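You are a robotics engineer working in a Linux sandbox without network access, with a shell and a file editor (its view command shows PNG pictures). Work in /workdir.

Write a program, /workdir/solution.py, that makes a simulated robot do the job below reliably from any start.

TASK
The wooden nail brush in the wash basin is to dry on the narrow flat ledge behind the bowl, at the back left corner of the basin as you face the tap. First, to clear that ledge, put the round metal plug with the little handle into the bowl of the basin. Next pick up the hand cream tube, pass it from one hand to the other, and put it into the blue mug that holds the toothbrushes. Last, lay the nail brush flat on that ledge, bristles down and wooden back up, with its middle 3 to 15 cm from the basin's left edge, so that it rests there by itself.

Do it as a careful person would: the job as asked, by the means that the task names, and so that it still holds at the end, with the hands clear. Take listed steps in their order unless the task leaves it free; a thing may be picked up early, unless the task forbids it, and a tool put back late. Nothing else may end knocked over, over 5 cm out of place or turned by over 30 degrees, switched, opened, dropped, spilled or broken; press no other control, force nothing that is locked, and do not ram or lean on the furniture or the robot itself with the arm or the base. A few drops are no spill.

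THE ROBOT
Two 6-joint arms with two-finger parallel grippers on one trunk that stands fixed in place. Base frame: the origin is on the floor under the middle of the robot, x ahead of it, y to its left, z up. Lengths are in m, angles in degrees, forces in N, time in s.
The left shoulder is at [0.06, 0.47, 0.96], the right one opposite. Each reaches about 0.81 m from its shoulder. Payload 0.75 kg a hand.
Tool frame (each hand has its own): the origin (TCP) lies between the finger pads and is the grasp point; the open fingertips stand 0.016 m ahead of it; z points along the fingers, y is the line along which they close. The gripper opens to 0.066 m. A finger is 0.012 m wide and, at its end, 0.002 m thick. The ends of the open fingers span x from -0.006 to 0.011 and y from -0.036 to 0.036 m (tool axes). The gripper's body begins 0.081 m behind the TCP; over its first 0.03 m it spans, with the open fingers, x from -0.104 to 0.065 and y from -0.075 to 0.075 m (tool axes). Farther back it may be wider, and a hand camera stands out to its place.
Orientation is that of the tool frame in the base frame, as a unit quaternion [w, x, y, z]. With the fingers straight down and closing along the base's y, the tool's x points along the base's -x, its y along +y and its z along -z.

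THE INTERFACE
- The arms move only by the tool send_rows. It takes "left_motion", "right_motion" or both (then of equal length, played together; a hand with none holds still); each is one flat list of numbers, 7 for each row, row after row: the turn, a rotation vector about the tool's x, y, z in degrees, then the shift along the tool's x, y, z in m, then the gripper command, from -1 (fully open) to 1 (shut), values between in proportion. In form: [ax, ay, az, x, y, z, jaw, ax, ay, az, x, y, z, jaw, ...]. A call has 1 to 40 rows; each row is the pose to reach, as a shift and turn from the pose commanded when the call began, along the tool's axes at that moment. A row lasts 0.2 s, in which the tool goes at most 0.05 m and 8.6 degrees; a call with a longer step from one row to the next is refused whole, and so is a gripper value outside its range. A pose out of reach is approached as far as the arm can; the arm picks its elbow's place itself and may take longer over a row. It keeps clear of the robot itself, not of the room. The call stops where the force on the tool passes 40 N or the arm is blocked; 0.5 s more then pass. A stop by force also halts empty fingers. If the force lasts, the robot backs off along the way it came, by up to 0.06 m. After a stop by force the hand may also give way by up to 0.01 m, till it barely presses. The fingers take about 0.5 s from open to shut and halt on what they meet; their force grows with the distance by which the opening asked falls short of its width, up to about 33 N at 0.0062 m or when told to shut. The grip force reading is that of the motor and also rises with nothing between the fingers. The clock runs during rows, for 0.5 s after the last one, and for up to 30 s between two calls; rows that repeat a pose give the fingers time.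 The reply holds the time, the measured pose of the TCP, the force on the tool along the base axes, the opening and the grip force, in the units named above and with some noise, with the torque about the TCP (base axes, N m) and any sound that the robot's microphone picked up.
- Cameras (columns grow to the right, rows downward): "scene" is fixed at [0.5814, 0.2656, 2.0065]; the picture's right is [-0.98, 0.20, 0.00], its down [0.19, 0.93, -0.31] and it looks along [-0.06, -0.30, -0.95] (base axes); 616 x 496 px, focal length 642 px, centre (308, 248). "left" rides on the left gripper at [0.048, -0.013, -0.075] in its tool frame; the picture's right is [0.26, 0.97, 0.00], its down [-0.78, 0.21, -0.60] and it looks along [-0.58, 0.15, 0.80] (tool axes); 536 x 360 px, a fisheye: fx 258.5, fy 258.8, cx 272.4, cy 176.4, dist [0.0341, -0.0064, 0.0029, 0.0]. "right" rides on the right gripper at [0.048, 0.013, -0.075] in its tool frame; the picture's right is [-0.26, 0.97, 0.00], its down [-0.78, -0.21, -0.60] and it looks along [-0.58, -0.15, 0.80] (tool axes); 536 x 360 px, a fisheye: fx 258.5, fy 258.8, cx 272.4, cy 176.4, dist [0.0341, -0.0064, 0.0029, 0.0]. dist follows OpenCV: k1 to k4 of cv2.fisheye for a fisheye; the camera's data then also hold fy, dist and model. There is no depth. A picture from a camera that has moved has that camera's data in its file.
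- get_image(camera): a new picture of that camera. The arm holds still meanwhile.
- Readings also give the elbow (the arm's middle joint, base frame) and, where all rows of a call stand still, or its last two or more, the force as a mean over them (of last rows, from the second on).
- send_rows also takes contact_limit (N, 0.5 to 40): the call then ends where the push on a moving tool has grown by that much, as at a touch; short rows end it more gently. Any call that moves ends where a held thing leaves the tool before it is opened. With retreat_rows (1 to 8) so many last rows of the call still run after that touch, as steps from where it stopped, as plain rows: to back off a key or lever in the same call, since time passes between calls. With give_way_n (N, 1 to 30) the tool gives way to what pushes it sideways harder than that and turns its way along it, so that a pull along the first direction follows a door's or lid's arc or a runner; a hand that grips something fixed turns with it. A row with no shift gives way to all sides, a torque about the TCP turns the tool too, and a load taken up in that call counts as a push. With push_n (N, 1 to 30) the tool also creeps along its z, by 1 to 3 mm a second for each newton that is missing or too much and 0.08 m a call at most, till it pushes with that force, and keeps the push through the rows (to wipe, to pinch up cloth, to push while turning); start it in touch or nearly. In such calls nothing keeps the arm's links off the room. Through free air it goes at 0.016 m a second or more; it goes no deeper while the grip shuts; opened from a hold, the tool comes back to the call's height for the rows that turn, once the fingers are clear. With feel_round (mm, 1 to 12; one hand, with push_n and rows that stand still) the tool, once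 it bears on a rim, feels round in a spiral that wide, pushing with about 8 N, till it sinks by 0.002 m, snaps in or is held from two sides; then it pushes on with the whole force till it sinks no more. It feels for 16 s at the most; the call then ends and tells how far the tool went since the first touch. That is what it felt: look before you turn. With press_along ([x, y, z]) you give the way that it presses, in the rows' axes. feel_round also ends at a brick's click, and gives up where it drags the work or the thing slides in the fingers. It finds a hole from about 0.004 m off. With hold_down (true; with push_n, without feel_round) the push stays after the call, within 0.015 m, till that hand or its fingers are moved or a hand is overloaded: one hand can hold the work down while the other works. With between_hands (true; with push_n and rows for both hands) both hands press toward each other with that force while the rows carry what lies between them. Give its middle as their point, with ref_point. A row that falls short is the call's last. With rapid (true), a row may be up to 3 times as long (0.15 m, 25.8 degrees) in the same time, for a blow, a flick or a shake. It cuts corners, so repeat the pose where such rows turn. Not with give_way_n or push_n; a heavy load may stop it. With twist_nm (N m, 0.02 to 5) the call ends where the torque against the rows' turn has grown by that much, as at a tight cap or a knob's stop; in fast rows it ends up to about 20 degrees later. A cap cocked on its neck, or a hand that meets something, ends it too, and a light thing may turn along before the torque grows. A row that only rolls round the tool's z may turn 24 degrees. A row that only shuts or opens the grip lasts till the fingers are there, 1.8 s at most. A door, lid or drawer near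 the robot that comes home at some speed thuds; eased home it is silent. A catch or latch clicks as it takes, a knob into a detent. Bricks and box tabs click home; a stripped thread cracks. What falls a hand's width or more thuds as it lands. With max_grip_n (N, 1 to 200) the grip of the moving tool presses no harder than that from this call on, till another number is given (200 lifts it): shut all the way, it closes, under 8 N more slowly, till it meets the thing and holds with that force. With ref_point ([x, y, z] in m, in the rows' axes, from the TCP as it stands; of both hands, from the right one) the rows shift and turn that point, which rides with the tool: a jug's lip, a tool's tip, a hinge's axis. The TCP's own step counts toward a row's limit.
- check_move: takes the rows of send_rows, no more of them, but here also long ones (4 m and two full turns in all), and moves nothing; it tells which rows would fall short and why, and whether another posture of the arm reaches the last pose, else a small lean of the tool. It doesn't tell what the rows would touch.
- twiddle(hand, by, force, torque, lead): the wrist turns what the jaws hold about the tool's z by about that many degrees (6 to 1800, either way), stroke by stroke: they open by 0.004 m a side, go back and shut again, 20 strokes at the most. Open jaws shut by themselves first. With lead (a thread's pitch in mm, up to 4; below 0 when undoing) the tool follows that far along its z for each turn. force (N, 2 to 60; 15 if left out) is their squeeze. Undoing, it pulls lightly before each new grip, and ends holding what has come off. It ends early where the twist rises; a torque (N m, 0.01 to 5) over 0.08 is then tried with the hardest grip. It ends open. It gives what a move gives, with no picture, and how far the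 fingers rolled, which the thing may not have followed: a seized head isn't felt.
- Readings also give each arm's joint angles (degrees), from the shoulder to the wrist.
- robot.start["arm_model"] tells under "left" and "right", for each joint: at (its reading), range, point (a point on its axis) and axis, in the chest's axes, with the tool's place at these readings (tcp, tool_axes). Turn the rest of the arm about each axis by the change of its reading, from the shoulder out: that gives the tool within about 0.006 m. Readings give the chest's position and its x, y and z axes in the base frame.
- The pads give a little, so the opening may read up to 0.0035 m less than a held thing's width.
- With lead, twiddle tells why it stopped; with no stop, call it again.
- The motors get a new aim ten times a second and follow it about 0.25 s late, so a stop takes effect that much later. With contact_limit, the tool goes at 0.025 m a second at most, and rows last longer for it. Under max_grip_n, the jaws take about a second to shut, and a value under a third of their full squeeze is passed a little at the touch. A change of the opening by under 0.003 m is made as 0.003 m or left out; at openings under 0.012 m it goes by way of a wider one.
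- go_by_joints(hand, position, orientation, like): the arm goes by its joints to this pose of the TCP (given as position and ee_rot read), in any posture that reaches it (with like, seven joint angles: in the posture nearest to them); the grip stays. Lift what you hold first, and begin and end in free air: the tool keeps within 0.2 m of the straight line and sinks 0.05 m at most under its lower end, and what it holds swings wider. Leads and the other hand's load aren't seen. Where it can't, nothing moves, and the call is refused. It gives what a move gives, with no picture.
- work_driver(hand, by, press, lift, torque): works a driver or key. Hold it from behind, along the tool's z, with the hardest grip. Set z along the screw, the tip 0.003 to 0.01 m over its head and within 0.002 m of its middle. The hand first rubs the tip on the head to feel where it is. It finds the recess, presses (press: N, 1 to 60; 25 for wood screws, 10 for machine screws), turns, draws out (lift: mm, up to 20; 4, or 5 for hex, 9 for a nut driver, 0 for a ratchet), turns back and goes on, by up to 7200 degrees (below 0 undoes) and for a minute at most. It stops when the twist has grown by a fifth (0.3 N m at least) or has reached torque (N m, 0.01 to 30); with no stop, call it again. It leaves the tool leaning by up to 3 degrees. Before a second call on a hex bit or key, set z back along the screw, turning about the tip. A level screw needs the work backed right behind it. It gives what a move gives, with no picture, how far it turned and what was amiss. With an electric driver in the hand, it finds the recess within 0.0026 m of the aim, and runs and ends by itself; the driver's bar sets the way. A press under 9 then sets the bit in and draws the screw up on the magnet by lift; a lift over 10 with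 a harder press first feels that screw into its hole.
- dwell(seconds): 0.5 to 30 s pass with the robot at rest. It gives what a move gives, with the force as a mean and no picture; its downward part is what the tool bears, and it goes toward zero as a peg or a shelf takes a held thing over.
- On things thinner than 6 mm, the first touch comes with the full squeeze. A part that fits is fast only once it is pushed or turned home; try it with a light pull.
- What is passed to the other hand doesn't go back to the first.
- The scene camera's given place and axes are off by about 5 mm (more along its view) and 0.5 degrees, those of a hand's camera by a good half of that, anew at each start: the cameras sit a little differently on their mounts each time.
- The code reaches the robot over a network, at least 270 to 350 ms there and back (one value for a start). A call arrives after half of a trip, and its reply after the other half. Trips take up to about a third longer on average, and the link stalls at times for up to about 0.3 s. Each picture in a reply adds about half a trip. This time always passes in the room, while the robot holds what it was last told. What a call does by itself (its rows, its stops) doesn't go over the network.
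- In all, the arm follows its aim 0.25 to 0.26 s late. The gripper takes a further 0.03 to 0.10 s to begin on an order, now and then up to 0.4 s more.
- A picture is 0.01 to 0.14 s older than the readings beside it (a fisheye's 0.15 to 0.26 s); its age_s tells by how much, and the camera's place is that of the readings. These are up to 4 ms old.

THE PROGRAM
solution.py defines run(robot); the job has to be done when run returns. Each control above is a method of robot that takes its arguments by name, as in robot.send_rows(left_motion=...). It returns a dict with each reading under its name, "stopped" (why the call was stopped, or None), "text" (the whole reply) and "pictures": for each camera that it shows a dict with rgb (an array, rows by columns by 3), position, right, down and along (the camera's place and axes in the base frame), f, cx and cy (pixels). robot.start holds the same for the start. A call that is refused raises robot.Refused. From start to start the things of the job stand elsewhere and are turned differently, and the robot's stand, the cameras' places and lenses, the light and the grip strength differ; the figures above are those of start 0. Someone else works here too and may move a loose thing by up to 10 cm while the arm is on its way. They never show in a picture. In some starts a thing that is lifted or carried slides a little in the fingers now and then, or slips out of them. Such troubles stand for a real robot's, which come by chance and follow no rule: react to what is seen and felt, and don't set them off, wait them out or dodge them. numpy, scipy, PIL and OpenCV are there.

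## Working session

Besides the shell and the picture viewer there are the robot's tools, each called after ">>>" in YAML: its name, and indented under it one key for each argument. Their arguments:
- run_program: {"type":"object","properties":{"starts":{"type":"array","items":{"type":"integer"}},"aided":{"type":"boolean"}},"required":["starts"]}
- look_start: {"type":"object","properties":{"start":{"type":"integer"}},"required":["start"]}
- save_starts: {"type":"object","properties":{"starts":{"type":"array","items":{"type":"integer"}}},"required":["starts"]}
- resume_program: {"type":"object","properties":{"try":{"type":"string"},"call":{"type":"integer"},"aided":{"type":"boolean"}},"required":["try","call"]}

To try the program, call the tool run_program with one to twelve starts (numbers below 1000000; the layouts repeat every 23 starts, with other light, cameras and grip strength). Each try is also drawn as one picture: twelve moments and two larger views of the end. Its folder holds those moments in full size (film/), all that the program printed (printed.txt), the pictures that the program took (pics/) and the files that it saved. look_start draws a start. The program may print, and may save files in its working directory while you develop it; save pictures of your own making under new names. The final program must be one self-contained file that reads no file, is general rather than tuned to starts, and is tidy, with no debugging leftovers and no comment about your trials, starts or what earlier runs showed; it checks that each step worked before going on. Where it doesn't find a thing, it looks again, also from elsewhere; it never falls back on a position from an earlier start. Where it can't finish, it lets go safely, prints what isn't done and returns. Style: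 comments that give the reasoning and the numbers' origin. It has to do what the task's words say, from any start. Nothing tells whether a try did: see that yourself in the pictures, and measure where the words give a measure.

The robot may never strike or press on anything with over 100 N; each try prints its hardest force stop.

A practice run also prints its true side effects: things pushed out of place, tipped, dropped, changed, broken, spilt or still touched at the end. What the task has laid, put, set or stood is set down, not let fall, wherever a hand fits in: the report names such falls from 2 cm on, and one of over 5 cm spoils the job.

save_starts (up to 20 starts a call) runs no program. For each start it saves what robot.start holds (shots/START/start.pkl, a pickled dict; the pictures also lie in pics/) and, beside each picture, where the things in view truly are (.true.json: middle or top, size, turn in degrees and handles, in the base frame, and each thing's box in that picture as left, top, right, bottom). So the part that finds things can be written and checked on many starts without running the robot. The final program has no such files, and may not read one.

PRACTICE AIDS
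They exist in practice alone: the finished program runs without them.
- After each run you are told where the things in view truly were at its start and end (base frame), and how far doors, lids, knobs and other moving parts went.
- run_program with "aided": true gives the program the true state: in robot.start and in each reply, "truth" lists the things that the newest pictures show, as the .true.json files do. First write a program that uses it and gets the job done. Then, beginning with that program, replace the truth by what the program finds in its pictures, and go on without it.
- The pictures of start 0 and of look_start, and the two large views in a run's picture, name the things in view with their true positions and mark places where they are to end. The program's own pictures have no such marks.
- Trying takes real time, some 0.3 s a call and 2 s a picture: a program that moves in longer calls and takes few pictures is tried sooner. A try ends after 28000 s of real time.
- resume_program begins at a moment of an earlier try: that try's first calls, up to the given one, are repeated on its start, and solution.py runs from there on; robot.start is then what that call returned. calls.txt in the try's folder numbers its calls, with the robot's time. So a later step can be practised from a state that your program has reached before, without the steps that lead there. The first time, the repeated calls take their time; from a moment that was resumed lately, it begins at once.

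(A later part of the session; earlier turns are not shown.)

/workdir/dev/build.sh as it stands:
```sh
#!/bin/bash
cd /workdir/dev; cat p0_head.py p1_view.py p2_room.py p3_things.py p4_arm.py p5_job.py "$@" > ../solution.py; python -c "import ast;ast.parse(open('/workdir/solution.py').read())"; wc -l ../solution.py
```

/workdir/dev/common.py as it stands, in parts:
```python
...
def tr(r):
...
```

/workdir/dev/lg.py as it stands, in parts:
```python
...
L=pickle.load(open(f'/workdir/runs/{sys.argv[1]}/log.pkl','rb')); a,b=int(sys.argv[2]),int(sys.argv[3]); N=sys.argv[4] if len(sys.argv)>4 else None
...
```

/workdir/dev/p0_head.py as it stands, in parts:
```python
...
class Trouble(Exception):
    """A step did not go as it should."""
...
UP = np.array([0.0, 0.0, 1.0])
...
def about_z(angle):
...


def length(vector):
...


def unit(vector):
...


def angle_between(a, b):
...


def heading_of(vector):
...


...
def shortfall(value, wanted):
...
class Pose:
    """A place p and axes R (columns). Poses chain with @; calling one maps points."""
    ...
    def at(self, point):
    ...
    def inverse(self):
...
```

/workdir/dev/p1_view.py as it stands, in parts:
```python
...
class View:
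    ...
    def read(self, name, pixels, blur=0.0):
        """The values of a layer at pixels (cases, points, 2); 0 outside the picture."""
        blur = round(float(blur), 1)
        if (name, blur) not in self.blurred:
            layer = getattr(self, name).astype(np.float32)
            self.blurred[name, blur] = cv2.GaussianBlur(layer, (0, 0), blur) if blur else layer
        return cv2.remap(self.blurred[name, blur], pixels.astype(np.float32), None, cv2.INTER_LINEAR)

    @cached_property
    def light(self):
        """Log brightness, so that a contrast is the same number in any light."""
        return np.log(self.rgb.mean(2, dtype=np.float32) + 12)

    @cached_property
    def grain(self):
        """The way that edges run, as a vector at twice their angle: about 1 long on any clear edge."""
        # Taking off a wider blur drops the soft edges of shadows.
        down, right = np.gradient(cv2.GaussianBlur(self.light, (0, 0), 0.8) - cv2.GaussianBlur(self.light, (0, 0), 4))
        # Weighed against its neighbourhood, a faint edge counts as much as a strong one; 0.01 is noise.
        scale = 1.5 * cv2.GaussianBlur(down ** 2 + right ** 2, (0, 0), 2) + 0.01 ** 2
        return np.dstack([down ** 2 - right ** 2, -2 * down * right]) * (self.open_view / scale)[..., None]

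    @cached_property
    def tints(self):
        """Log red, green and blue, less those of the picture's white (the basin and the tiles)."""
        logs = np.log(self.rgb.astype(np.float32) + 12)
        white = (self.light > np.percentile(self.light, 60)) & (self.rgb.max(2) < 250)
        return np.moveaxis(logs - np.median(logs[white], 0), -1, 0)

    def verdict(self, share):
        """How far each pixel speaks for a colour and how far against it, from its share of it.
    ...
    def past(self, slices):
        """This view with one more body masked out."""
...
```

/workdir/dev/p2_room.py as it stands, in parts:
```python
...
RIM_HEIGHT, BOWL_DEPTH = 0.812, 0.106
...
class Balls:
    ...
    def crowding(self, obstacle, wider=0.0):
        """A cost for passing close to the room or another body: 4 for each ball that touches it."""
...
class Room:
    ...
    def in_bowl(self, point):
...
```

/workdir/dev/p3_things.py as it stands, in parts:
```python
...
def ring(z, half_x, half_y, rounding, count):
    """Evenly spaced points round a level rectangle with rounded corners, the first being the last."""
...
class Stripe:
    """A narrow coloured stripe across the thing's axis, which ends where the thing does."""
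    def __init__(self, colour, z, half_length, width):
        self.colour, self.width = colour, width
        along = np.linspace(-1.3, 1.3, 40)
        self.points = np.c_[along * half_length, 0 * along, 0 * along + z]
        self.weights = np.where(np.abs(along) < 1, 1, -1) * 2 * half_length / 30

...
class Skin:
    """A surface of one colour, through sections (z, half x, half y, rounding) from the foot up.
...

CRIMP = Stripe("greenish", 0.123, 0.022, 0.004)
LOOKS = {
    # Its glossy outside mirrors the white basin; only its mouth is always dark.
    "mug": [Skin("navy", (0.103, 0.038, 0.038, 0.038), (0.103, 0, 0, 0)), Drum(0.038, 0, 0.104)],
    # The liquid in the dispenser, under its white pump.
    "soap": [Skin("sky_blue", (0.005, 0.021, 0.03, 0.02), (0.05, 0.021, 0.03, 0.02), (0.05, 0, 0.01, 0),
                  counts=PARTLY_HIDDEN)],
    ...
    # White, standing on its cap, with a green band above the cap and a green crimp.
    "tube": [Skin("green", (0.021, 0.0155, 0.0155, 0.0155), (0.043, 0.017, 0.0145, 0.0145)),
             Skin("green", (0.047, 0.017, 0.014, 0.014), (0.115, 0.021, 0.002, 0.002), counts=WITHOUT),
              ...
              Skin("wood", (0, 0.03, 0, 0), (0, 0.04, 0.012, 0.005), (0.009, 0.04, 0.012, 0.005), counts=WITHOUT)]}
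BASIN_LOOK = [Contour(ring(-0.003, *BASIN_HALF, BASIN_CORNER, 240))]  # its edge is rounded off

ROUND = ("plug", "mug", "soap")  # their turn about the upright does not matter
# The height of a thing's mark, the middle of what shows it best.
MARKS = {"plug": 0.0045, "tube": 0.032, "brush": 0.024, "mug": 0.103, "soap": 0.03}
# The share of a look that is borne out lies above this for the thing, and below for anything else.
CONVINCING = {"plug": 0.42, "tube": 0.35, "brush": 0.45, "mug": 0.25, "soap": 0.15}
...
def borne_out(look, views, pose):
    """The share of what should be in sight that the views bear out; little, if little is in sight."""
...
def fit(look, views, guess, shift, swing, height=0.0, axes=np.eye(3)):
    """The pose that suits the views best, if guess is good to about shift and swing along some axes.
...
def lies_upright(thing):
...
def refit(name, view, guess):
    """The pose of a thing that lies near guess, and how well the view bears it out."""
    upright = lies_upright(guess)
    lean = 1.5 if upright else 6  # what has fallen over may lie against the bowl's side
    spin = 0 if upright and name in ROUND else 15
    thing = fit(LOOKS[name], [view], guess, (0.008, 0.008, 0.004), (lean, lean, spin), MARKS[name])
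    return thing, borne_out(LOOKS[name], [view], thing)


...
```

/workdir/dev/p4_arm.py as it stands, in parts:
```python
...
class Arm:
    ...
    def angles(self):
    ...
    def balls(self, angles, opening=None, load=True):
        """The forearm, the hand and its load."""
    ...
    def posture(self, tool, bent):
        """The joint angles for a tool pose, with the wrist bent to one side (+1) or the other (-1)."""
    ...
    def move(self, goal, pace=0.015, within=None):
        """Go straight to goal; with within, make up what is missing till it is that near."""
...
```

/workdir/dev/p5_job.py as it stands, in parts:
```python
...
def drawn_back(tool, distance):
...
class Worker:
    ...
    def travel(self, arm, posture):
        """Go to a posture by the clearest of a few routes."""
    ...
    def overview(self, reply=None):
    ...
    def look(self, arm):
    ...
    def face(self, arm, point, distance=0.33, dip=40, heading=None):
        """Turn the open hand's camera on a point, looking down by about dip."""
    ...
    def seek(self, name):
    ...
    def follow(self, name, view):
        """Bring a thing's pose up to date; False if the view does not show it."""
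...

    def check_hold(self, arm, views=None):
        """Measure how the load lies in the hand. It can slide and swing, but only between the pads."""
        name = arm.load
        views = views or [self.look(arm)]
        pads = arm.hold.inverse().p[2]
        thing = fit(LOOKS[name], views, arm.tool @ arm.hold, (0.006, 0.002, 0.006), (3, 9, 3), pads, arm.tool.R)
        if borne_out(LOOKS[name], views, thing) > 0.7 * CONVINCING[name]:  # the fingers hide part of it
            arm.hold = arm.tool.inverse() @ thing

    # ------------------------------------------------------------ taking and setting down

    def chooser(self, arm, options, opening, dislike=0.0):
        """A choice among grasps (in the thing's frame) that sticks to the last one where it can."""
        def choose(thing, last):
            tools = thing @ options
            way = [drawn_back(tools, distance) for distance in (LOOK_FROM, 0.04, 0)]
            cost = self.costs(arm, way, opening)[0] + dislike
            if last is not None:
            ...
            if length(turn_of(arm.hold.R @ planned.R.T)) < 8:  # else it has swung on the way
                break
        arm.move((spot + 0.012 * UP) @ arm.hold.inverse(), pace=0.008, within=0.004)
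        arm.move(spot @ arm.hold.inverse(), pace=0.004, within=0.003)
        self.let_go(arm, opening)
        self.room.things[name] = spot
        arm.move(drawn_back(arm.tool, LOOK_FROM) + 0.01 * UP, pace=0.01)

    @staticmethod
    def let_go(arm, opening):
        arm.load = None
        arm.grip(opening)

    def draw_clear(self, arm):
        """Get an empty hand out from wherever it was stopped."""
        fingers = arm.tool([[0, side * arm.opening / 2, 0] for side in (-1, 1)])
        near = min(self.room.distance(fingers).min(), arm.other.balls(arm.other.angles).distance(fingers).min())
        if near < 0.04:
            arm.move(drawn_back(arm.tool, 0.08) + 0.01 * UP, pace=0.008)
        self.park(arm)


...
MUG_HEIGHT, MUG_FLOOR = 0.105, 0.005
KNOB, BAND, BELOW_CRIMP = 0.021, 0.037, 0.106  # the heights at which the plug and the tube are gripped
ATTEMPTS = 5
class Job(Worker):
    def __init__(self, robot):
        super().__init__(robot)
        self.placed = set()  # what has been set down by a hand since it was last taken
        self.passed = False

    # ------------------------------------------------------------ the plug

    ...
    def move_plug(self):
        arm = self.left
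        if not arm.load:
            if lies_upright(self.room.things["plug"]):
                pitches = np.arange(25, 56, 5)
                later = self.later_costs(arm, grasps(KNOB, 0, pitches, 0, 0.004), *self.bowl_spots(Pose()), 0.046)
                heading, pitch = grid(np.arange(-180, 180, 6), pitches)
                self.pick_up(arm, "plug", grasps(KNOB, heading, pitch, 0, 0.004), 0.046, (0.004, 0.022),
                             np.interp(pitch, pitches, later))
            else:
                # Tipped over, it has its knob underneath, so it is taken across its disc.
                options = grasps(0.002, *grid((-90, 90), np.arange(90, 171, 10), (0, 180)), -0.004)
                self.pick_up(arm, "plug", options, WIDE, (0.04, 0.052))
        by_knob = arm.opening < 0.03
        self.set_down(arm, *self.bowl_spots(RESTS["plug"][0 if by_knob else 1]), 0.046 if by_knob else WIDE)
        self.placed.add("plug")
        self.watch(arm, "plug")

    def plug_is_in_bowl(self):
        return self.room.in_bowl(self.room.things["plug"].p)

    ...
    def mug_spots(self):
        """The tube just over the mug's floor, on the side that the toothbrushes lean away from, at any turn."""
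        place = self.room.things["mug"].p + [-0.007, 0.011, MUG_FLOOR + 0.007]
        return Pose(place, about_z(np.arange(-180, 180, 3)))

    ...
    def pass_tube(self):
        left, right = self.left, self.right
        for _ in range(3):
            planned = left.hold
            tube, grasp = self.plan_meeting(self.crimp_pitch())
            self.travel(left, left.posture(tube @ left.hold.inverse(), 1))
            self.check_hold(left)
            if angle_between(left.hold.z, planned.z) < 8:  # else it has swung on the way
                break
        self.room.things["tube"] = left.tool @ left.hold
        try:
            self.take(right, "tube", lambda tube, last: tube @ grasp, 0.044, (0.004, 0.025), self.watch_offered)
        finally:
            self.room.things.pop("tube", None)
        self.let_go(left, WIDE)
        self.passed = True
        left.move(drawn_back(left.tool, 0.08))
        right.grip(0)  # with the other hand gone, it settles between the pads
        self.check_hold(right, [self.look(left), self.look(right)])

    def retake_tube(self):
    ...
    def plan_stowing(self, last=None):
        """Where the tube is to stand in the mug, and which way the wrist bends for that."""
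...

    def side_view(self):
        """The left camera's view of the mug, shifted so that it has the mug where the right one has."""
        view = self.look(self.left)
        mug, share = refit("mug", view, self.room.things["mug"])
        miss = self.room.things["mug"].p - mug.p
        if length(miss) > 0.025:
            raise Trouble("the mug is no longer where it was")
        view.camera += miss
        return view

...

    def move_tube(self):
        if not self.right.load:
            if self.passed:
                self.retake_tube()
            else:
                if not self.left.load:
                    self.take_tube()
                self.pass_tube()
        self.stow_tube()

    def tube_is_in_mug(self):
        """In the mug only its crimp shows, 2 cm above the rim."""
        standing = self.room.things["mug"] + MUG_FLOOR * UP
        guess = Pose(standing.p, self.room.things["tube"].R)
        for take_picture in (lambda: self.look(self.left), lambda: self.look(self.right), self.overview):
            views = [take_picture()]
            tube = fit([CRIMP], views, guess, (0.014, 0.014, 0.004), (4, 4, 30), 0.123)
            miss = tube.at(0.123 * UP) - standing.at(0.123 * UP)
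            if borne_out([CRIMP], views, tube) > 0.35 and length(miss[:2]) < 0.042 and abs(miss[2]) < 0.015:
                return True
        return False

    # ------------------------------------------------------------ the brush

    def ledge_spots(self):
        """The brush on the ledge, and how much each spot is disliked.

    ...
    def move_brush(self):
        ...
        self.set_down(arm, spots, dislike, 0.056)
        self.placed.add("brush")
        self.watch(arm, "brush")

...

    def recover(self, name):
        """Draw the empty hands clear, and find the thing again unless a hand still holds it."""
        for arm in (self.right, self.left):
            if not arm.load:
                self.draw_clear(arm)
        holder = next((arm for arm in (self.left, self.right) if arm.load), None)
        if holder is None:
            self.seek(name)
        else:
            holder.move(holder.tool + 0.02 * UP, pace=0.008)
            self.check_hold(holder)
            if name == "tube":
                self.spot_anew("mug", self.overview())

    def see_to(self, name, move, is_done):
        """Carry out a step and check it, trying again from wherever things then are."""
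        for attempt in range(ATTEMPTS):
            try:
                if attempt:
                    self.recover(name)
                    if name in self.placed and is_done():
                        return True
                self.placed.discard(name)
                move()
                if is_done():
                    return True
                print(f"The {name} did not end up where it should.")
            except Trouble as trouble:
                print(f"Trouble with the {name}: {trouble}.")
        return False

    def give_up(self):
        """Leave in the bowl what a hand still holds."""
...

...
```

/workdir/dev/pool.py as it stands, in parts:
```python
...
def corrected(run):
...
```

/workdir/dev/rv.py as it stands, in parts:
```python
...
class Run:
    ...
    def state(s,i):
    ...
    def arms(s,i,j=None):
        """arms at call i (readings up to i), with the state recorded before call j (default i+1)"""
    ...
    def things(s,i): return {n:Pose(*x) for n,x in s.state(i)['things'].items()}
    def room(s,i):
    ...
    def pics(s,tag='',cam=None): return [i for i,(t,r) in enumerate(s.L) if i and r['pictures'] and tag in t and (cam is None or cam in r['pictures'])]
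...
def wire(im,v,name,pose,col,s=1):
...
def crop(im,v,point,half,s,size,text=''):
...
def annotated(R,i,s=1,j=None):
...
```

```bash
cd /workdir/dev; export OMP_NUM_THREADS=1 OPENBLAS_NUM_THREADS=1
cat > ed.py <<'EOF'
class Ed:
    def __init__(s,f): s.f='/workdir/dev/'+f; s.s=open(s.f).read()
    def rep(s,a,b,n=1):
        assert s.s.count(a)>=1 and (n==0 or s.s.count(a)==n),(s.s.count(a),a); s.s=s.s.replace(a,b); return s
    def cut(s,a,b,new):
        assert s.s.count(a)==1,(s.s.count(a),a); i=s.s.index(a); j=s.s.index(b,i+1); s.s=s.s[:i]+new+s.s[j:]; return s
    def save(s): open(s.f,'w').write(s.s)
EOF
python - <<'EOF'
from ed import Ed
e=Ed('p1_view.py')
e.cut('''    @cached_property
    def greenish''','''    @cached_property
    def wood''','''    @cached_property
    def greenness(self):
        red, green, blue = self.tints
        return cv2.GaussianBlur(np.minimum(green - red, green - blue), (0, 0), 0.8)

    @cached_property
    def pale_green(self):
        return self.verdict(self.greenness / 0.13)

    @cached_property
    def greenish(self):
        """Even a trace of green, as from a stripe of a pixel or two."""
        return np.clip((self.greenness - 0.04) / 0.1, 0, 1)

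''').save()
e=Ed('p3_things.py')
e.rep('''CRIMP = Stripe("greenish", 0.123, 0.022, 0.004)
''','''CRIMP = Stripe("greenish", 0.123, 0.022, 0.004)
BAND_SECTIONS = (0.021, 0.0155, 0.0155, 0.0155), (0.043, 0.017, 0.0145, 0.0145)
''').rep('''Skin("green", (0.021, 0.0155, 0.0155, 0.0155), (0.043, 0.017, 0.0145, 0.0145)),''','''Skin("green", *BAND_SECTIONS),''')
e.rep('''  # its edge is rounded off
''','''  # its edge is rounded off
# The hand that holds the tube by its crimp looks down along it, and so sees the glossy band pale.
PALE_BAND = Skin("pale_green", *BAND_SECTIONS, counts=(2, -1))
TUBE_SLICES = np.array([ring(*section, 12) for section in (
    (0, 0.0145, 0.0145, 0.0145), *BAND_SECTIONS, (0.075, 0.02, 0.011, 0.011), (0.125, 0.022, 0.001, 0.001))])
''')
e.rep('''    thing = fit(LOOKS[name], [view], guess, (0.008, 0.008, 0.004), (lean, lean, spin), MARKS[name])
''','''    # The mug shows only from above, where its height would trade against its place.
    rise = 0 if name == "mug" else 0.004
    thing = fit(LOOKS[name], [view], guess, (0.008, 0.008, rise), (lean, lean, spin), MARKS[name])
''').save()

e=Ed('p5_job.py')
e.cut('    def check_hold(','    # ------------------------------------------------------------ taking and','''    @staticmethod
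    def fit_held(arm, look, views):
        """Where the load is. It can slide and swing in the hand, but only between the pads."""
        pads = arm.hold.inverse().p[2]
        return fit(look, views, arm.tool @ arm.hold, (0.007, 0.002, 0.006), (3, 10, 3), pads, arm.tool.R)

    def check_hold(self, arm, views=None):
        views = views or [self.look(arm)]
        thing = self.fit_held(arm, LOOKS[arm.load], views)
        if borne_out(LOOKS[arm.load], views, thing) > 0.7 * CONVINCING[arm.load]:  # the fingers hide part of it
            arm.hold = arm.tool.inverse() @ thing

''')
e.rep('''    def draw_clear(self, arm):''','''    def lift_clear(self, arm):
        """Raise a load straight up from wherever it was stopped, till there is room round it."""
        lifts = np.arange(0.02, 0.15, 0.01)
        tools = arm.tool + np.outer(lifts, UP)
        cost = arm.balls(arm.posture(tools, np.sign(arm.angles[4]))).crowding(self.room, 0.015) + lifts / 0.05
        arm.move(tools[np.argmin(cost)], pace=0.008)

    def draw_clear(self, arm):''')
e.rep('''0.021, 0.037, 0.106''','''0.021, 0.037, 0.105''')
e.rep('''        self.passed = False
''','''        self.passed = False
        self.blind_at = 0  # the opening at which the tube's band was last hidden from the right camera
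''')
e.rep("MUG_FLOOR + 0.007]","MUG_FLOOR + 0.004]")
e.rep('''        self.check_hold(right, [self.look(left), self.look(right)])
''','''        self.check_hanging()
''')
e.cut('    def side_view(','    def move_tube(','''    def check_hanging(self):
        """Measure how the tube hangs in the right hand. Returns that hand's view past it."""
        left, right = self.left, self.right
        view = self.look(right)
        tube = self.fit_held(right, [PALE_BAND, CRIMP], [view])
        if borne_out([PALE_BAND], [view], tube) > 0.2:
            right.hold, self.blind_at = right.tool.inverse() @ tube, 0
        elif abs(right.opening - self.blind_at) > 0.001:
            # The tube is a wedge. When it slides down, the fingers shut farther and hide its band.
            self.face(left, tube.at(0.05 * UP), distance=0.27, dip=15, heading=heading_of(right.tool.z) - 90)
            self.check_hold(right, [self.look(left), view])
            self.blind_at = right.opening
        return view.past((right.tool @ right.hold)(TUBE_SLICES))

    def aim_at_mug(self, spot):
        """Look at the tube and the mug, and plan anew."""
        if not self.follow("mug", self.check_hanging()):
            raise Trouble("the mug is no longer where it was")
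        return self.plan_stowing(spot)

    def stow_tube(self):
        right = self.right
        spot, bent = self.plan_stowing()
        # From here the whole mouth of the mug shows above the fingers.
        tool = spot @ right.hold.inverse()
        self.travel(right, right.posture(tool + (0.05 * UP - 0.11 * unit(tool.z * [1, 1, 0])), bent))
        spot, bent = self.aim_at_mug(spot)
        # The foot first keeps so far above the rim that a slide in the fingers does no harm. From
        # there, it shows between the fingers together with the rim.
        self.travel(right, right.posture((spot + (MUG_HEIGHT + 0.025) * UP) @ right.hold.inverse(), bent))
        for attempt in range(6):
            spot = self.aim_at_mug(spot)[0]
            tube = right.tool @ right.hold
            if attempt and length((tube.p - spot.p)[:2]) < 0.003 + 0.001 * attempt and angle_between(tube.z, UP) < 6:
                break
            right.move((spot + (MUG_HEIGHT + 0.008) * UP) @ right.hold.inverse(), pace=0.008, within=0.003)
        else:
            raise Trouble("the tube did not get over the mug")
        tool = spot @ right.hold.inverse()
        # The fingers reach about 8 mm below their middle, and must not come down on the rim.
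        right.move(tool + shortfall(tool.p[2], RIM_HEIGHT + MUG_HEIGHT + 0.012) * UP, pace=0.006, within=0.005)
        self.let_go(right, right.opening + 0.016)  # no wider, for the toothbrushes
        self.room.things["tube"] = spot
        right.move(drawn_back(right.tool, 0.09) + 0.02 * UP, pace=0.008)
        if not self.spot_in_mug(self.look(right)):
            raise Trouble("the tube does not show in the mug")

''')
e.cut('    def tube_is_in_mug(','    # ------------------------------------------------------------ the brush','''    def spot_in_mug(self, view):
        """Search a view for the tube in the mug, where only its crimp shows, 2 cm above the rim."""
        standing = self.room.things["mug"] + MUG_FLOOR * UP
        for heading in range(0, 180, 45):
            guess = Pose(standing.p, about_z(heading))
            tube = fit([CRIMP], [view], guess, (0.014, 0.014, 0.004), (4, 4, 20), CRIMP.z)
            miss = tube.at(CRIMP.z * UP) - standing.at(CRIMP.z * UP)
            if borne_out([CRIMP], [view], tube) > 0.35 and length(miss[:2]) < 0.042 and abs(miss[2]) < 0.015:
                self.room.things["tube"] = Pose(standing.p, tube.R)
                return True
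        return False

    def spot_anew(self, name, view, within=np.inf):
        return super().spot_anew(name, view, within) or (name == "tube" and self.passed and self.spot_in_mug(view))

    def tube_is_in_mug(self):
        return self.passed and length(self.room.things["tube"].p - self.room.things["mug"].p) < 0.02

''')
e.cut('    def recover(','    def give_up(','''    def recover(self, name):
        """Get the hands clear, and find the thing again unless one of them still holds it."""
        for arm in (self.right, self.left):
            if not arm.load:
                self.draw_clear(arm)
        holder = next((arm for arm in (self.left, self.right) if arm.load), None)
        if holder is None:
            self.seek(name)
        else:
            self.lift_clear(holder)
        if name == "tube":
            self.spot_anew("mug", self.overview())

    def see_to(self, name, move, is_done):
        """Carry out a step and check it, trying again from wherever things then are."""
        for attempt in range(ATTEMPTS):
            try:
                if attempt:
                    self.recover(name)
                    if name in self.room.things and is_done():
                        return True
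                move()
                if is_done():
                    return True
                print(f"The {name} did not end up where it should.")
            except Trouble as trouble:
                print(f"Trouble with the {name}: {trouble}.")
        return False

''')
e.rep('''        self.placed = set()  # what has been set down by a hand since it was last taken
''','''        self.plug_set_down = False  # one that has merely slipped into the bowl is set down anew
''')
e.rep('''        self.placed.add("plug")
''','''        self.plug_set_down = True
''').rep('''        return self.room.in_bowl(self.room.things["plug"].p)''','''        return self.plug_set_down and self.room.in_bowl(self.room.things["plug"].p)''')
e.rep('''        self.placed.add("brush")
''','')
e.rep('''        arm = self.left
        if not arm.load:
            if lies_upright(self.room.things["plug"]):''','''        arm = self.left
        self.plug_set_down = False
        if not arm.load:
            if lies_upright(self.room.things["plug"]):''')
e.save()
e=Ed('p3_things.py'); e.rep("self.colour, self.width = colour, width","self.colour, self.z, self.width = colour, z, width").save()
EOF
grep -n "placed" p5_job.py; ./build.sh devwrap.py
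```

```text
1544 ../solution.py
```

>>> run_program:
  starts: [0,11,14,17]
  aided: true

```text
start 0: the program ran to its end; ended at 210 s after 83 calls; force stops 0; side effects: none; picture: runs/013_start0/film.png
truly, at the start (base frame, m): plug middle [0.668, 0.205, 0.824], turned 146.0 degrees; wash basin top [0.467, -0.057, 0.706], turned -90.0 degrees; cream tube middle [0.669, 0.121, 0.874], turned 107.0 degrees; toothbrush mug middle [0.686, -0.272, 0.865], turned -90.0 degrees; nail brush middle [0.46, 0.03, 0.723], turned -90.0 degrees; basin ledge top [0.682, 0.153, 0.812], turned -90.0 degrees; basin tap middle [0.663, -0.057, 0.925], turned to -0.0 degrees (shut 0.0, open 28.0)
truly, at the end (base frame, m): plug middle [0.53, 0.082, 0.718], turned 140.0 degrees; wash basin top [0.467, -0.057, 0.706], turned -90.0 degrees; cream tube middle [0.677, -0.259, 0.879], turned -31.0 degrees; toothbrush mug middle [0.686, -0.272, 0.865], turned -91.0 degrees; nail brush middle [0.676, 0.147, 0.829], turned -30.0 degrees; basin ledge top [0.682, 0.153, 0.812], turned -90.0 degrees; hand towel loop middle [0.703, 0.326, 1.033], turned -90.0 degrees; toothbrush middle [0.681, -0.294, 0.905], turned -78.0 degrees; toothbrush middle [0.697, -0.286, 0.9], turned -92.0 degrees; basin tap middle [0.663, -0.057, 0.925], turned to -0.0 degrees (shut 0.0, open 28.0); hand towel middle [0.695, 0.327, 0.754], its own corners [[0.699, 0.326, 1.007], [0.739, 0.268, 0.745], [0.677, 0.355, 0.55], [0.739, 0.335, 0.66]], 10% lying open
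truly, parts that move: basin tap turns from 0 (shut) to 28 (open) degrees: -0 at the start, -0 to -0 on the way, -0 at the end; sea breeze hand soap pump slides from 0 (shut) to 12 (open) mm: -0 at the start, -0 to -0 on the way, -0 at the end; pendant light switch turns from 0 (shut) to 7 (open) degrees: 7 at the start, 7 to 7 on the way, 7 at the end; extractor fan switch turns from 0 (shut) to 7 (open) degrees: -0 at the start, -0 to -0 on the way, -0 at the end; basin light switch turns from 0 (shut) to 7 (open) degrees: 7 at the start, 7 to 7 on the way, 7 at the end
The job is done.

start 11: the program ran to its end; ended at 241 s after 92 calls; force stops 0; side effects: none; picture: runs/013_start11/film.png
truly, at the start (base frame, m): plug middle [0.669, 0.384, 0.824], turned 67.0 degrees; wash basin top [0.467, 0.143, 0.706], turned -90.0 degrees; cream tube middle [0.719, 0.307, 0.874], turned 89.0 degrees; toothbrush mug middle [0.686, -0.072, 0.865], turned -90.0 degrees; nail brush middle [0.46, 0.23, 0.723], turned -90.0 degrees; basin ledge top [0.682, 0.353, 0.812], turned -90.0 degrees
truly, at the end (base frame, m): plug middle [0.452, 0.088, 0.718], turned -13.0 degrees; wash basin top [0.467, 0.143, 0.706], turned -90.0 degrees; cream tube middle [0.678, -0.058, 0.878], turned 7.0 degrees; toothbrush mug middle [0.686, -0.073, 0.865], turned -89.0 degrees; nail brush middle [0.672, 0.35, 0.829], turned -50.0 degrees; basin ledge top [0.682, 0.353, 0.812], turned -90.0 degrees; hand towel loop middle [0.703, 0.526, 1.033], turned -90.0 degrees; sea breeze hand soap pump middle [0.682, 0.231, 0.974], slid to -0.0 (shut 0.0, open 0.012); soap dispenser middle [0.688, 0.231, 0.879], turned -90.0 degrees; basin tap middle [0.663, 0.143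, 0.925], turned to -0.0 degrees (shut 0.0, open 28.0); toothbrush middle [0.681, -0.094, 0.905], turned -76.0 degrees; toothbrush middle [0.699, -0.086, 0.9], turned -92.0 degrees; hand towel middle [0.695, 0.527, 0.754], its own corners [[0.699, 0.526, 1.007], [0.739, 0.468, 0.745], [0.677, 0.555, 0.55], [0.739, 0.535, 0.66]], 10% lying open
truly, parts that move: sea breeze hand soap pump slides from 0 (shut) to 12 (open) mm: -0 at the start, -0 to -0 on the way, -0 at the end; basin tap turns from 0 (shut) to 28 (open) degrees: -0 at the start, -0 to -0 on the way, -0 at the end; extractor fan switch turns from 0 (shut) to 7 (open) degrees: -0 at the start, -0 to -0 on the way, -0 at the end; basin light switch turns from 0 (shut) to 7 (open) degrees: 7 at the start, 7 to 7 on the way, 7 at the end
The job is done.

start 14: the program ran to its end; ended at 216 s after 85 calls; force stops 0; side effects: none; picture: runs/013_start14/film.png
truly, at the start (base frame, m): plug middle [0.639, 0.196, 0.824], turned 92.0 degrees; wash basin top [0.467, -0.057, 0.706], turned -90.0 degrees; cream tube middle [0.66, 0.135, 0.874], turned -100.0 degrees; toothbrush mug middle [0.686, -0.272, 0.865], turned -90.0 degrees; nail brush middle [0.46, 0.03, 0.723], turned -90.0 degrees; basin ledge top [0.682, 0.153, 0.812], turned -90.0 degrees; basin tap middle [0.663, -0.057, 0.925], turned to -0.0 degrees (shut 0.0, open 28.0); sea breeze hand soap pump middle [0.682, 0.031, 0.974], slid to -0.0 (shut 0.0, open 0.012)
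truly, at the end (base frame, m): plug middle [0.536, 0.061, 0.718], turned 75.0 degrees; wash basin top [0.467, -0.057, 0.706], turned -90.0 degrees; cream tube middle [0.677, -0.258, 0.879], turned 145.0 degrees; toothbrush mug middle [0.686, -0.271, 0.865], turned -89.0 degrees; nail brush middle [0.678, 0.152, 0.829], turned -30.0 degrees; basin ledge top [0.682, 0.153, 0.812], turned -90.0 degrees; hand towel loop middle [0.703, 0.326, 1.033], turned -90.0 degrees; toothbrush middle [0.676, -0.29, 0.906], turned -99.0 degrees; toothbrush middle [0.694, -0.287, 0.9], turned -101.0 degrees; basin tap middle [0.663, -0.057, 0.925], turned to -0.0 degrees (shut 0.0, open 28.0); hand towel middle [0.695, 0.327, 0.754], its own corners [[0.699, 0.326, 1.007], [0.739, 0.268, 0.745], [0.677, 0.355, 0.55], [0.739, 0.335, 0.66]], 10% lying open
truly, parts that move: basin tap turns from 0 (shut) to 28 (open) degrees: -0 at the start, -0 to -0 on the way, -0 at the end; sea breeze hand soap pump slides from 0 (shut) to 12 (open) mm: -0 at the start, -0 to -0 on the way, -0 at the end; pendant light switch turns from 0 (shut) to 7 (open) degrees: 7 at the start, 7 to 7 on the way, 7 at the end; extractor fan switch turns from 0 (shut) to 7 (open) degrees: -0 at the start, -0 to -0 on the way, -0 at the end
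The job is done.

start 17: the program ran to its end; ended at 228 s after 88 calls; force stops 0; side effects: none; picture: runs/013_start17/film.png
truly, at the start (base frame, m): plug middle [0.682, 0.198, 0.824], turned -90.0 degrees; wash basin top [0.467, -0.057, 0.706], turned -90.0 degrees; cream tube middle [0.677, 0.132, 0.874], turned 67.0 degrees; toothbrush mug middle [0.686, -0.272, 0.865], turned -90.0 degrees; nail brush middle [0.46, 0.03, 0.723], turned -90.0 degrees; basin ledge top [0.682, 0.153, 0.812], turned -90.0 degrees; basin tap middle [0.663, -0.057, 0.925], turned to -0.0 degrees (shut 0.0, open 28.0)
truly, at the end (base frame, m): plug middle [0.534, 0.084, 0.718], turned -117.0 degrees; wash basin top [0.467, -0.057, 0.706], turned -90.0 degrees; cream tube middle [0.672, -0.243, 0.879], turned 149.0 degrees; toothbrush mug middle [0.679, -0.258, 0.865], turned -94.0 degrees; nail brush middle [0.677, 0.152, 0.829], turned -29.0 degrees; basin ledge top [0.682, 0.153, 0.812], turned -90.0 degrees; hand towel loop middle [0.703, 0.326, 1.033], turned -90.0 degrees; toothbrush middle [0.678, -0.279, 0.905], turned -89.0 degrees; extractor fan switch middle [0.729, 0.403, 1.14], turned to -0.0 degrees (shut 0.0, open 7.0); toothbrush middle [0.692, -0.271, 0.9], turned -95.0 degrees; basin tap middle [0.663, -0.057, 0.925], turned to -0.0 degrees (shut 0.0, open 28.0); hand towel middle [0.695, 0.326, 0.754], its own corners [[0.699, 0.326, 1.007], [0.739, 0.268, 0.745], [0.677, 0.355, 0.55], [0.739, 0.335, 0.66]], 10% lying open
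truly, parts that move: basin tap turns from 0 (shut) to 28 (open) degrees: -0 at the start, -0 to -0 on the way, -0 at the end; sea breeze hand soap pump slides from 0 (shut) to 12 (open) mm: -0 at the start, -0 to -0 on the way, -0 at the end; extractor fan switch turns from 0 (shut) to 7 (open) degrees: -0 at the start, -0 to -0 on the way, -0 at the end; basin light switch turns from 0 (shut) to 7 (open) degrees: 7 at the start, 7 to 7 on the way, 7 at the end; pendant light switch turns from 0 (shut) to 7 (open) degrees: 7 at the start, 7 to 7 on the way, 7 at the end
The job is done.
```

```bash
cd /workdir/dev; export OMP_NUM_THREADS=1 OPENBLAS_NUM_THREADS=1
cat > an.py <<'EOF'
"""an.py PREFIX.. : compact account of runs (needs aided truth for errors)"""
from rv import *
from common import tr
NAMES={'plug':'plug','tube':'cream tube','brush':'nail brush','mug':'toothbrush mug','soap':'soap dispenser'}
MID={'plug':.012,'tube':.0625,'brush':.017,'mug':.0525,'soap':.067}
f3=lambda v:'(%s)'%','.join('%.0f'%x for x in np.array(v)*1000)
def account(run):
    R=Run(run); out=[]; last={}; fmax=0; was={'left':None,'right':None}; lastopen={}; heldc={}
    for i,(tag,r) in enumerate(R.L):
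        if not i or R.state(i+1) is None or i==len(R.L)-1: continue
        A=R.arms(i); th=R.things(i+1); T=tr(r) if r.get('truth') else {}
        if r.get('stopped'): out.append(f'{i}:STOP {tag[-30:]} {r["stopped"][:70]}')
        for h,a in A.items():
            if a.load and was[h]==a.load and abs(a.opening-lastopen[h])>.0015 and 'let_go' not in tag: out.append(f'{i}:{h[0]} w{lastopen[h]*1000:.0f}>{a.opening*1000:.0f}')
            if a.load and not was[h]: out.append(f'{i}:{h[0]} takes {a.load} w{a.opening*1000:.0f}')
            was[h]=a.load; lastopen[h]=a.opening
        if not r['pictures']: continue
        j=i+1
        while j<len(R.L)-1 and R.L[j][1]['pictures']: j+=1
        A=R.arms(i,j); th=R.things(j); nxt=R.L[j][0]
        for n,full in NAMES.items():
            if full not in T: continue
            c=np.array(T[full]['centre']); holder=next((a for a in A.values() if a.load==n),None); held=holder or any(x['load']==n for x in R.state(i)['arms'].values())
            if holder:
                e=(holder.tool@holder.hold).at(MID[n]*UP)-c
                if 'check_h' in tag and holder.name in r['pictures']:
                    if length(e)>.008 or 'set_down' in tag: out.append(f'{i}:held {n} err{f3(e)}')
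                last[n]=None
            else:
                if last.get(n) is not None and length(c-last[n][0])>.0035: out.append(f'{last[n][1]}-{i}:{n} MOVED{f3(c-last[n][0])} tilt{T[full]["tilt"]:.0f}')
                last[n]=c,i
                if n in th and nxt.endswith('take/grip/send') or n in th and nxt.endswith('take/grip'):
                    if f'move_{n}' in tag and 'offered' not in tag: out.append(f'{i}:grasp {n} err{f3(th[n].at(MID[n]*UP)-c)}')
    for i,(tag,r) in enumerate(R.L):
        if 'let_go' in tag and 'pass_tube' not in tag:
            p=R.L[i-1][1]; k=i-1
            while not any(x['load'] for x in R.state(k)['arms'].values()): k-=1
            a=next(a for a in R.arms(i-1,k).values() if a.load); t=a.tool@a.hold
            out.append(f'{i}:release {a.load} at{f3(t.p)} lean{angle_between(t.z,UP):.0f} Fz{p[a.name+"_contact_force"][2]:.0f}' if a.name+'_contact_force' in p else '')
    print(run,' '.join(sorted(out,key=lambda s:int(s.split(':')[0].split('-')[-1]))))
if __name__=='__main__':
    for p in sys.argv[1:]:
        for d in sorted(glob.glob(f'/workdir/runs/{p}*' if '_' not in p else f'/workdir/runs/{p}')): account(os.path.basename(d))
EOF
python an.py 013; python lg.py 013_start17 48 72 | cut -c1-150
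```

```text
013_start0 11:grasp plug err(-7,1,1) 12:l takes plug w16 16:held plug err(3,-1,-4) 19:release plug at(534,80,707) lean0 Fz7 29:grasp tube err(-2,0,1) 30:l takes tube w29 43:r takes tube w12 51:held tube err(6,-3,-12) 53:held tube err(7,-1,-13) 55:held tube err(8,-2,-15) 57:release tube at(681,-259,823) lean0 Fz4 71:grasp brush err(-1,-0,-3) 72:l takes brush w35 76:held brush err(-2,2,-2) 79:release brush at(674,150,810) lean0 Fz4
013_start11 5-7:plug MOVED(14,-47,0) tilt0 17:grasp plug err(-6,-1,2) 18:l takes plug w16 20:held plug err(-8,-1,3) 23:held plug err(1,-3,-2) 26:release plug at(454,86,707) lean0 Fz8 36:grasp tube err(-1,1,2) 37:l takes tube w30 51:r takes tube w11 67:release tube at(680,-59,826) lean0 Fz6 81:grasp brush err(0,2,-1) 82:l takes brush w35 86:held brush err(1,2,0) 89:release brush at(674,353,814) lean0 Fz7
013_start14 11:grasp plug err(-6,-1,1) 12:l takes plug w16 16:held plug err(-6,-0,2) 20:release plug at(530,61,707) lean1 Fz-7 30:grasp tube err(-3,-2,1) 31:l takes tube w29 44:r takes tube w12 48:held tube err(1,4,-7) 52:held tube err(3,-1,-11) 54:held tube err(3,-0,-9) 56:held tube err(4,-0,-10) 58:release tube at(679,-258,824) lean0 Fz5 72:grasp brush err(-1,-1,-2) 73:l takes brush w35 77:held brush err(-2,0,-1) 81:release brush at(677,151,811) lean0 Fz6
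013_start17 5-7:plug MOVED(-31,-2,0) tilt0 15:grasp plug err(-6,0,1) 16:l takes plug w16 20:held plug err(-6,1,3) 24:release plug at(530,84,707) lean0 Fz5 34:grasp tube err(-1,-1,2) 35:l takes tube w28 49:r takes tube w10 63:release tube at(678,-262,823) lean0 Fz4 61-65:mug MOVED(-7,14,0) tilt0 76:grasp brush err(-0,2,-1) 77:l takes brush w35 81:held brush err(-1,2,-0) 84:release brush at(677,153,813) lean1 Fz6
48   img right move_tube/pass_tube/take/close_in/watch_offered
49 125.8 send r 4 [ 0.389 -0.005  0.947] [35 50 63 78 87 64] F [-7 -6  3] w 0.0096 
50 127.7 send l 4 [ 0.412 -0.006  0.901] [  36   49   68   73   72 -115] F [-11   8   2] w 0.066 
51 130.0 send l 7 [0.444 0.057 0.937] [  28   44   69   70   80 -114] F [ 0 -2 -8] w 0.066 
52 131.7 send r 4 [ 0.389 -0.005  0.946] [35 50 63 78 87 64] F [-5 -4  3] w 0.0096 
53   img right move_tube/pass_tube/check_hanging
54 138.3 send r 24 [0.497 0.028 1.062] [44 27 80 87 14 86] F [15 11 -4] w 0.0096 
55 140.0 go_b r 0 [ 0.545 -0.023  1.066] [ 47  26  80  90 -14  91] F [15 13 -5] w 0.0096 
56 145.5 send r 23 [ 0.586 -0.204  0.98 ] [ 46  40  77  92 -72 115] F [-14 -12   2] w 0.0096 
57   img right move_tube/stow_tube/aim_at_mug/check_hanging
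58 150.7 send r 15 [ 0.673 -0.251  1.068] [ 36  43  54  97 -65  95] F [-21 -14  -3] w 0.0096 
59   img right move_tube/stow_tube/aim_at_mug/check_hanging
60 153.4 send r 3 [ 0.674 -0.251  1.051] [ 36  44  56  96 -65  98] F [4 2 5] w 0.0096 
61   img right move_tube/stow_tube/aim_at_mug/check_hanging
62 159.4 send r 19 [ 0.676 -0.253  0.94 ] [ 35  52  62  88 -64 115] F [3 2 4] w 0.0095 
63 161.3 send r 4 [ 0.676 -0.252  0.939] [ 35  52  63  88 -64 115] F [0 0 4] w 0.0253 
64 165.0 send r 14 [ 0.597 -0.205  0.976] [ 45  42  74  91 -72 117] F [16 15 -6] w 0.0253 
65   img right move_tube/stow_tube
66 171.0 send r 21 [ 0.623 -0.227  1.029] [ 28  20  95  78 -15 103] F [15  8 -5] w 0.0253 
67 172.7 go_b r 0 [ 0.559 -0.24   1.038] [ 20   8 106  74  14  92] F [14  6 -4] w 0.0253 
68 177.9 send r 22 [ 0.325 -0.291  1.048] [  3 -16 127  60  73  76] F [13  3  1] w 0.0253 
69 181.8 send l 14 [0.466 0.102 0.811] [  30   40   90   58   42 -100] F [ 16  -8 -10] w 0.066 
70   img left move_brush/pick_up/take/close_in/watch
71 184.9 send l 6 [0.469 0.064 0.782] [  34   46   85   61   38 -100] F [-12   9   6] w 0.058 
```

```bash
cd /workdir/dev; export OMP_NUM_THREADS=1 OPENBLAS_NUM_THREADS=1
cat > /tmp/q.py <<'EOF'
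import sys; sys.path.insert(0,'/workdir/dev')
from an import *
R=Run('013_start17')
for i in range(60,68):
    T=tr(R.L[i][1]) if R.L[i][1].get('truth') else {}
    print(i,[(n[:14],T[n]['centre'],T[n]['yaw'],T[n]['tilt']) for n in('cream tube','toothbrush mug') if n in T])
print([ (x['centre'],x['yaw'],x['tilt']) for x in (lambda t:t['things'] if isinstance(t,dict) else t)(R.L[61][1]['truth']) if x['name']=='toothbrush'])
# opening vs grip height
for run in sorted(glob.glob('/workdir/runs/013*')):
    R=Run(os.path.basename(run))
    for i in R.pics('check_hanging'):
        a=R.arms(i)['right']; T=tr(R.L[i][1])['cream tube']; t=a.tool@a.hold
        print(run[-7:],i,a.opening,'true height %.4f'%((a.tool.at([.003,0,0])-T['centre'])@t.z+.0625),'est %.4f'%t.inverse().at(a.tool.at([.003,0,0]))[2],'tilt',T['tilt'],round(angle_between(t.z,UP),1), R.L[i-1][1]['right_grip_force'])
import pool
for run in pool.RUNS:
    W=[v for v in pool.corrected(run) if v.cam=='right' and 0.002<v.w<0.02 and v.tag=='held tube'][1:]
    print(run[-7:],*['(%.4f %.4f t%d)'%(v.w,(v.tool.at([.003,0,0])-v.T['cream tube']['centre'])[2]/np.cos(np.radians(v.T['cream tube']['tilt']))+.0625,v.T['cream tube']['tilt']) for v in W[::2]])
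EOF
python /tmp/q.py
```

```text
60 [('cream tube', [0.677, -0.256, 1.003], 149.0, 1), ('toothbrush mug', [0.686, -0.272, 0.865], -90.0, 0)]
61 [('cream tube', [0.677, -0.256, 1.003], 149.0, 1), ('toothbrush mug', [0.686, -0.272, 0.865], -90.0, 0)]
62 [('cream tube', [0.674, -0.254, 0.893], 151.0, 11), ('toothbrush mug', [0.679, -0.258, 0.865], -94.0, 0)]
63 [('cream tube', [0.672, -0.243, 0.879], 150.0, 2), ('toothbrush mug', [0.679, -0.258, 0.865], -94.0, 0)]
64 [('cream tube', [0.672, -0.243, 0.879], 149.0, 2), ('toothbrush mug', [0.679, -0.258, 0.865], -94.0, 0)]
65 [('cream tube', [0.672, -0.243, 0.879], 149.0, 2), ('toothbrush mug', [0.679, -0.258, 0.865], -94.0, 0)]
66 [('cream tube', [0.672, -0.243, 0.879], 149.0, 2), ('toothbrush mug', [0.679, -0.258, 0.865], -94.0, 0)]
67 [('cream tube', [0.672, -0.243, 0.879], 149.0, 2), ('toothbrush mug', [0.679, -0.258, 0.865], -94.0, 0)]
[([0.692, -0.286, 0.9], -90.0, 63), ([0.68, -0.286, 0.899], -90.0, 63)]
_start0 47 0.0115 true height 0.1041 est 0.1098 tilt 1 1.8 32.8
_start0 51 0.0115 true height 0.1025 est 0.1145 tilt 1 2.3 33.2
_start0 53 0.0115 true height 0.1014 est 0.1142 tilt 1 0.6 33.1
_start0 55 0.0115 true height 0.1013 est 0.1161 tilt 2 1.3 33.4
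start11 55 0.0106 true height 0.1037 est 0.1080 tilt 1 1.2 32.7
start11 59 0.0106 true height 0.1060 est 0.1086 tilt 2 1.5 33.0
start11 61 0.0106 true height 0.1045 est 0.1091 tilt 1 0.7 33.0
start11 64 0.0106 true height 0.1048 est 0.1097 tilt 1 0.1 33.3
start14 48 0.0112 true height 0.1032 est 0.1107 tilt 4 4.1 28.1
start14 52 0.0112 true height 0.1006 est 0.1111 tilt 0 1.0 28.2
start14 54 0.0112 true height 0.1028 est 0.1115 tilt 1 0.3 27.8
start14 56 0.0112 true height 0.1026 est 0.1125 tilt 0 0.5 28.5
start17 53 0.0096 true height 0.1050 est 0.1083 tilt 6 5.1 32.7
start17 57 0.0096 true height 0.1052 est 0.1126 tilt 2 2.3 32.8
start17 59 0.0096 true height 0.1055 est 0.1112 tilt 1 0.1 33.3
start17 61 0.0096 true height 0.1053 est 0.1117 tilt 1 0.2 32.6
_start0 (0.0089 0.1102 t5) (0.0089 0.1110 t5)
_start1
start11
start16 (0.0084 0.1140 t2) (0.0080 0.1165 t2)
_start1 (0.0090 0.1104 t2) (0.0090 0.1117 t2)
start10 (0.0079 0.1136 t4) (0.0079 0.1160 t4)
start11
start14 (0.0061 0.1198 t14) (0.0061 0.1300 t22)
start17 (0.0061 0.1195 t18) (0.0061 0.1204 t18) (0.0061 0.1199 t21)
_start2 (0.0076 0.1153 t2) (0.0076 0.1155 t2)
start21 (0.0076 0.1156 t3) (0.0076 0.1166 t3)
_start3 (0.0112 0.1063 t6) (0.0112 0.1067 t6)
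_start5 (0.0093 0.1105 t3) (0.0093 0.1110 t3)
_start9 (0.0065 0.1179 t7) (0.0065 0.1176 t7)
```

```bash
cd /workdir/dev; export OMP_NUM_THREADS=1 OPENBLAS_NUM_THREADS=1
cat > /tmp/q.py <<'EOF'
import sys; sys.path.insert(0,'/workdir/dev')
from an import *
ims=[]
for run in ('013_start0','013_start14','013_start11'):
    R=Run(run); I=R.pics('move_plug/pick_up/take')[-3:]+R.pics('move_plug/pick_up/check')+R.pics('move_plug/set_down')[-1:]
    for i in I:
        v,im=annotated(R,i,3); T=tr(R.L[i][1])['plug']; P=Pose(np.array(T['centre'])-.012*UP); wire(im,v,'plug',P,(255,0,0),3)
        e=R.things(i+1).get('plug'); print(run[-7:],i,e and f3(e.p-P.p),end=' | ')
        ims.append(crop(im,v,P.at(.012*UP),.036,3,300,f'{run[-7:]} {i}'))
    print(T['size'])
sheet(ims,5,'/tmp/a.png')
EOF
python /tmp/q.py
```

```text
_start0 7 (-1,0,1) | _start0 9 (-6,0,2) | _start0 11 (-6,1,1) | _start0 14 None | _start0 16 None | [0.048, 0.048, 0.024]
start14 7 (0,-1,-1) | start14 9 (-5,-1,1) | start14 11 (-5,-1,1) | start14 14 None | start14 16 None | [0.048, 0.048, 0.024]
start11 13 (-4,-1,3) | start11 15 (-4,-1,3) | start11 17 (-5,-1,2) | start11 20 None | start11 23 None | [0.048, 0.048, 0.024]
```

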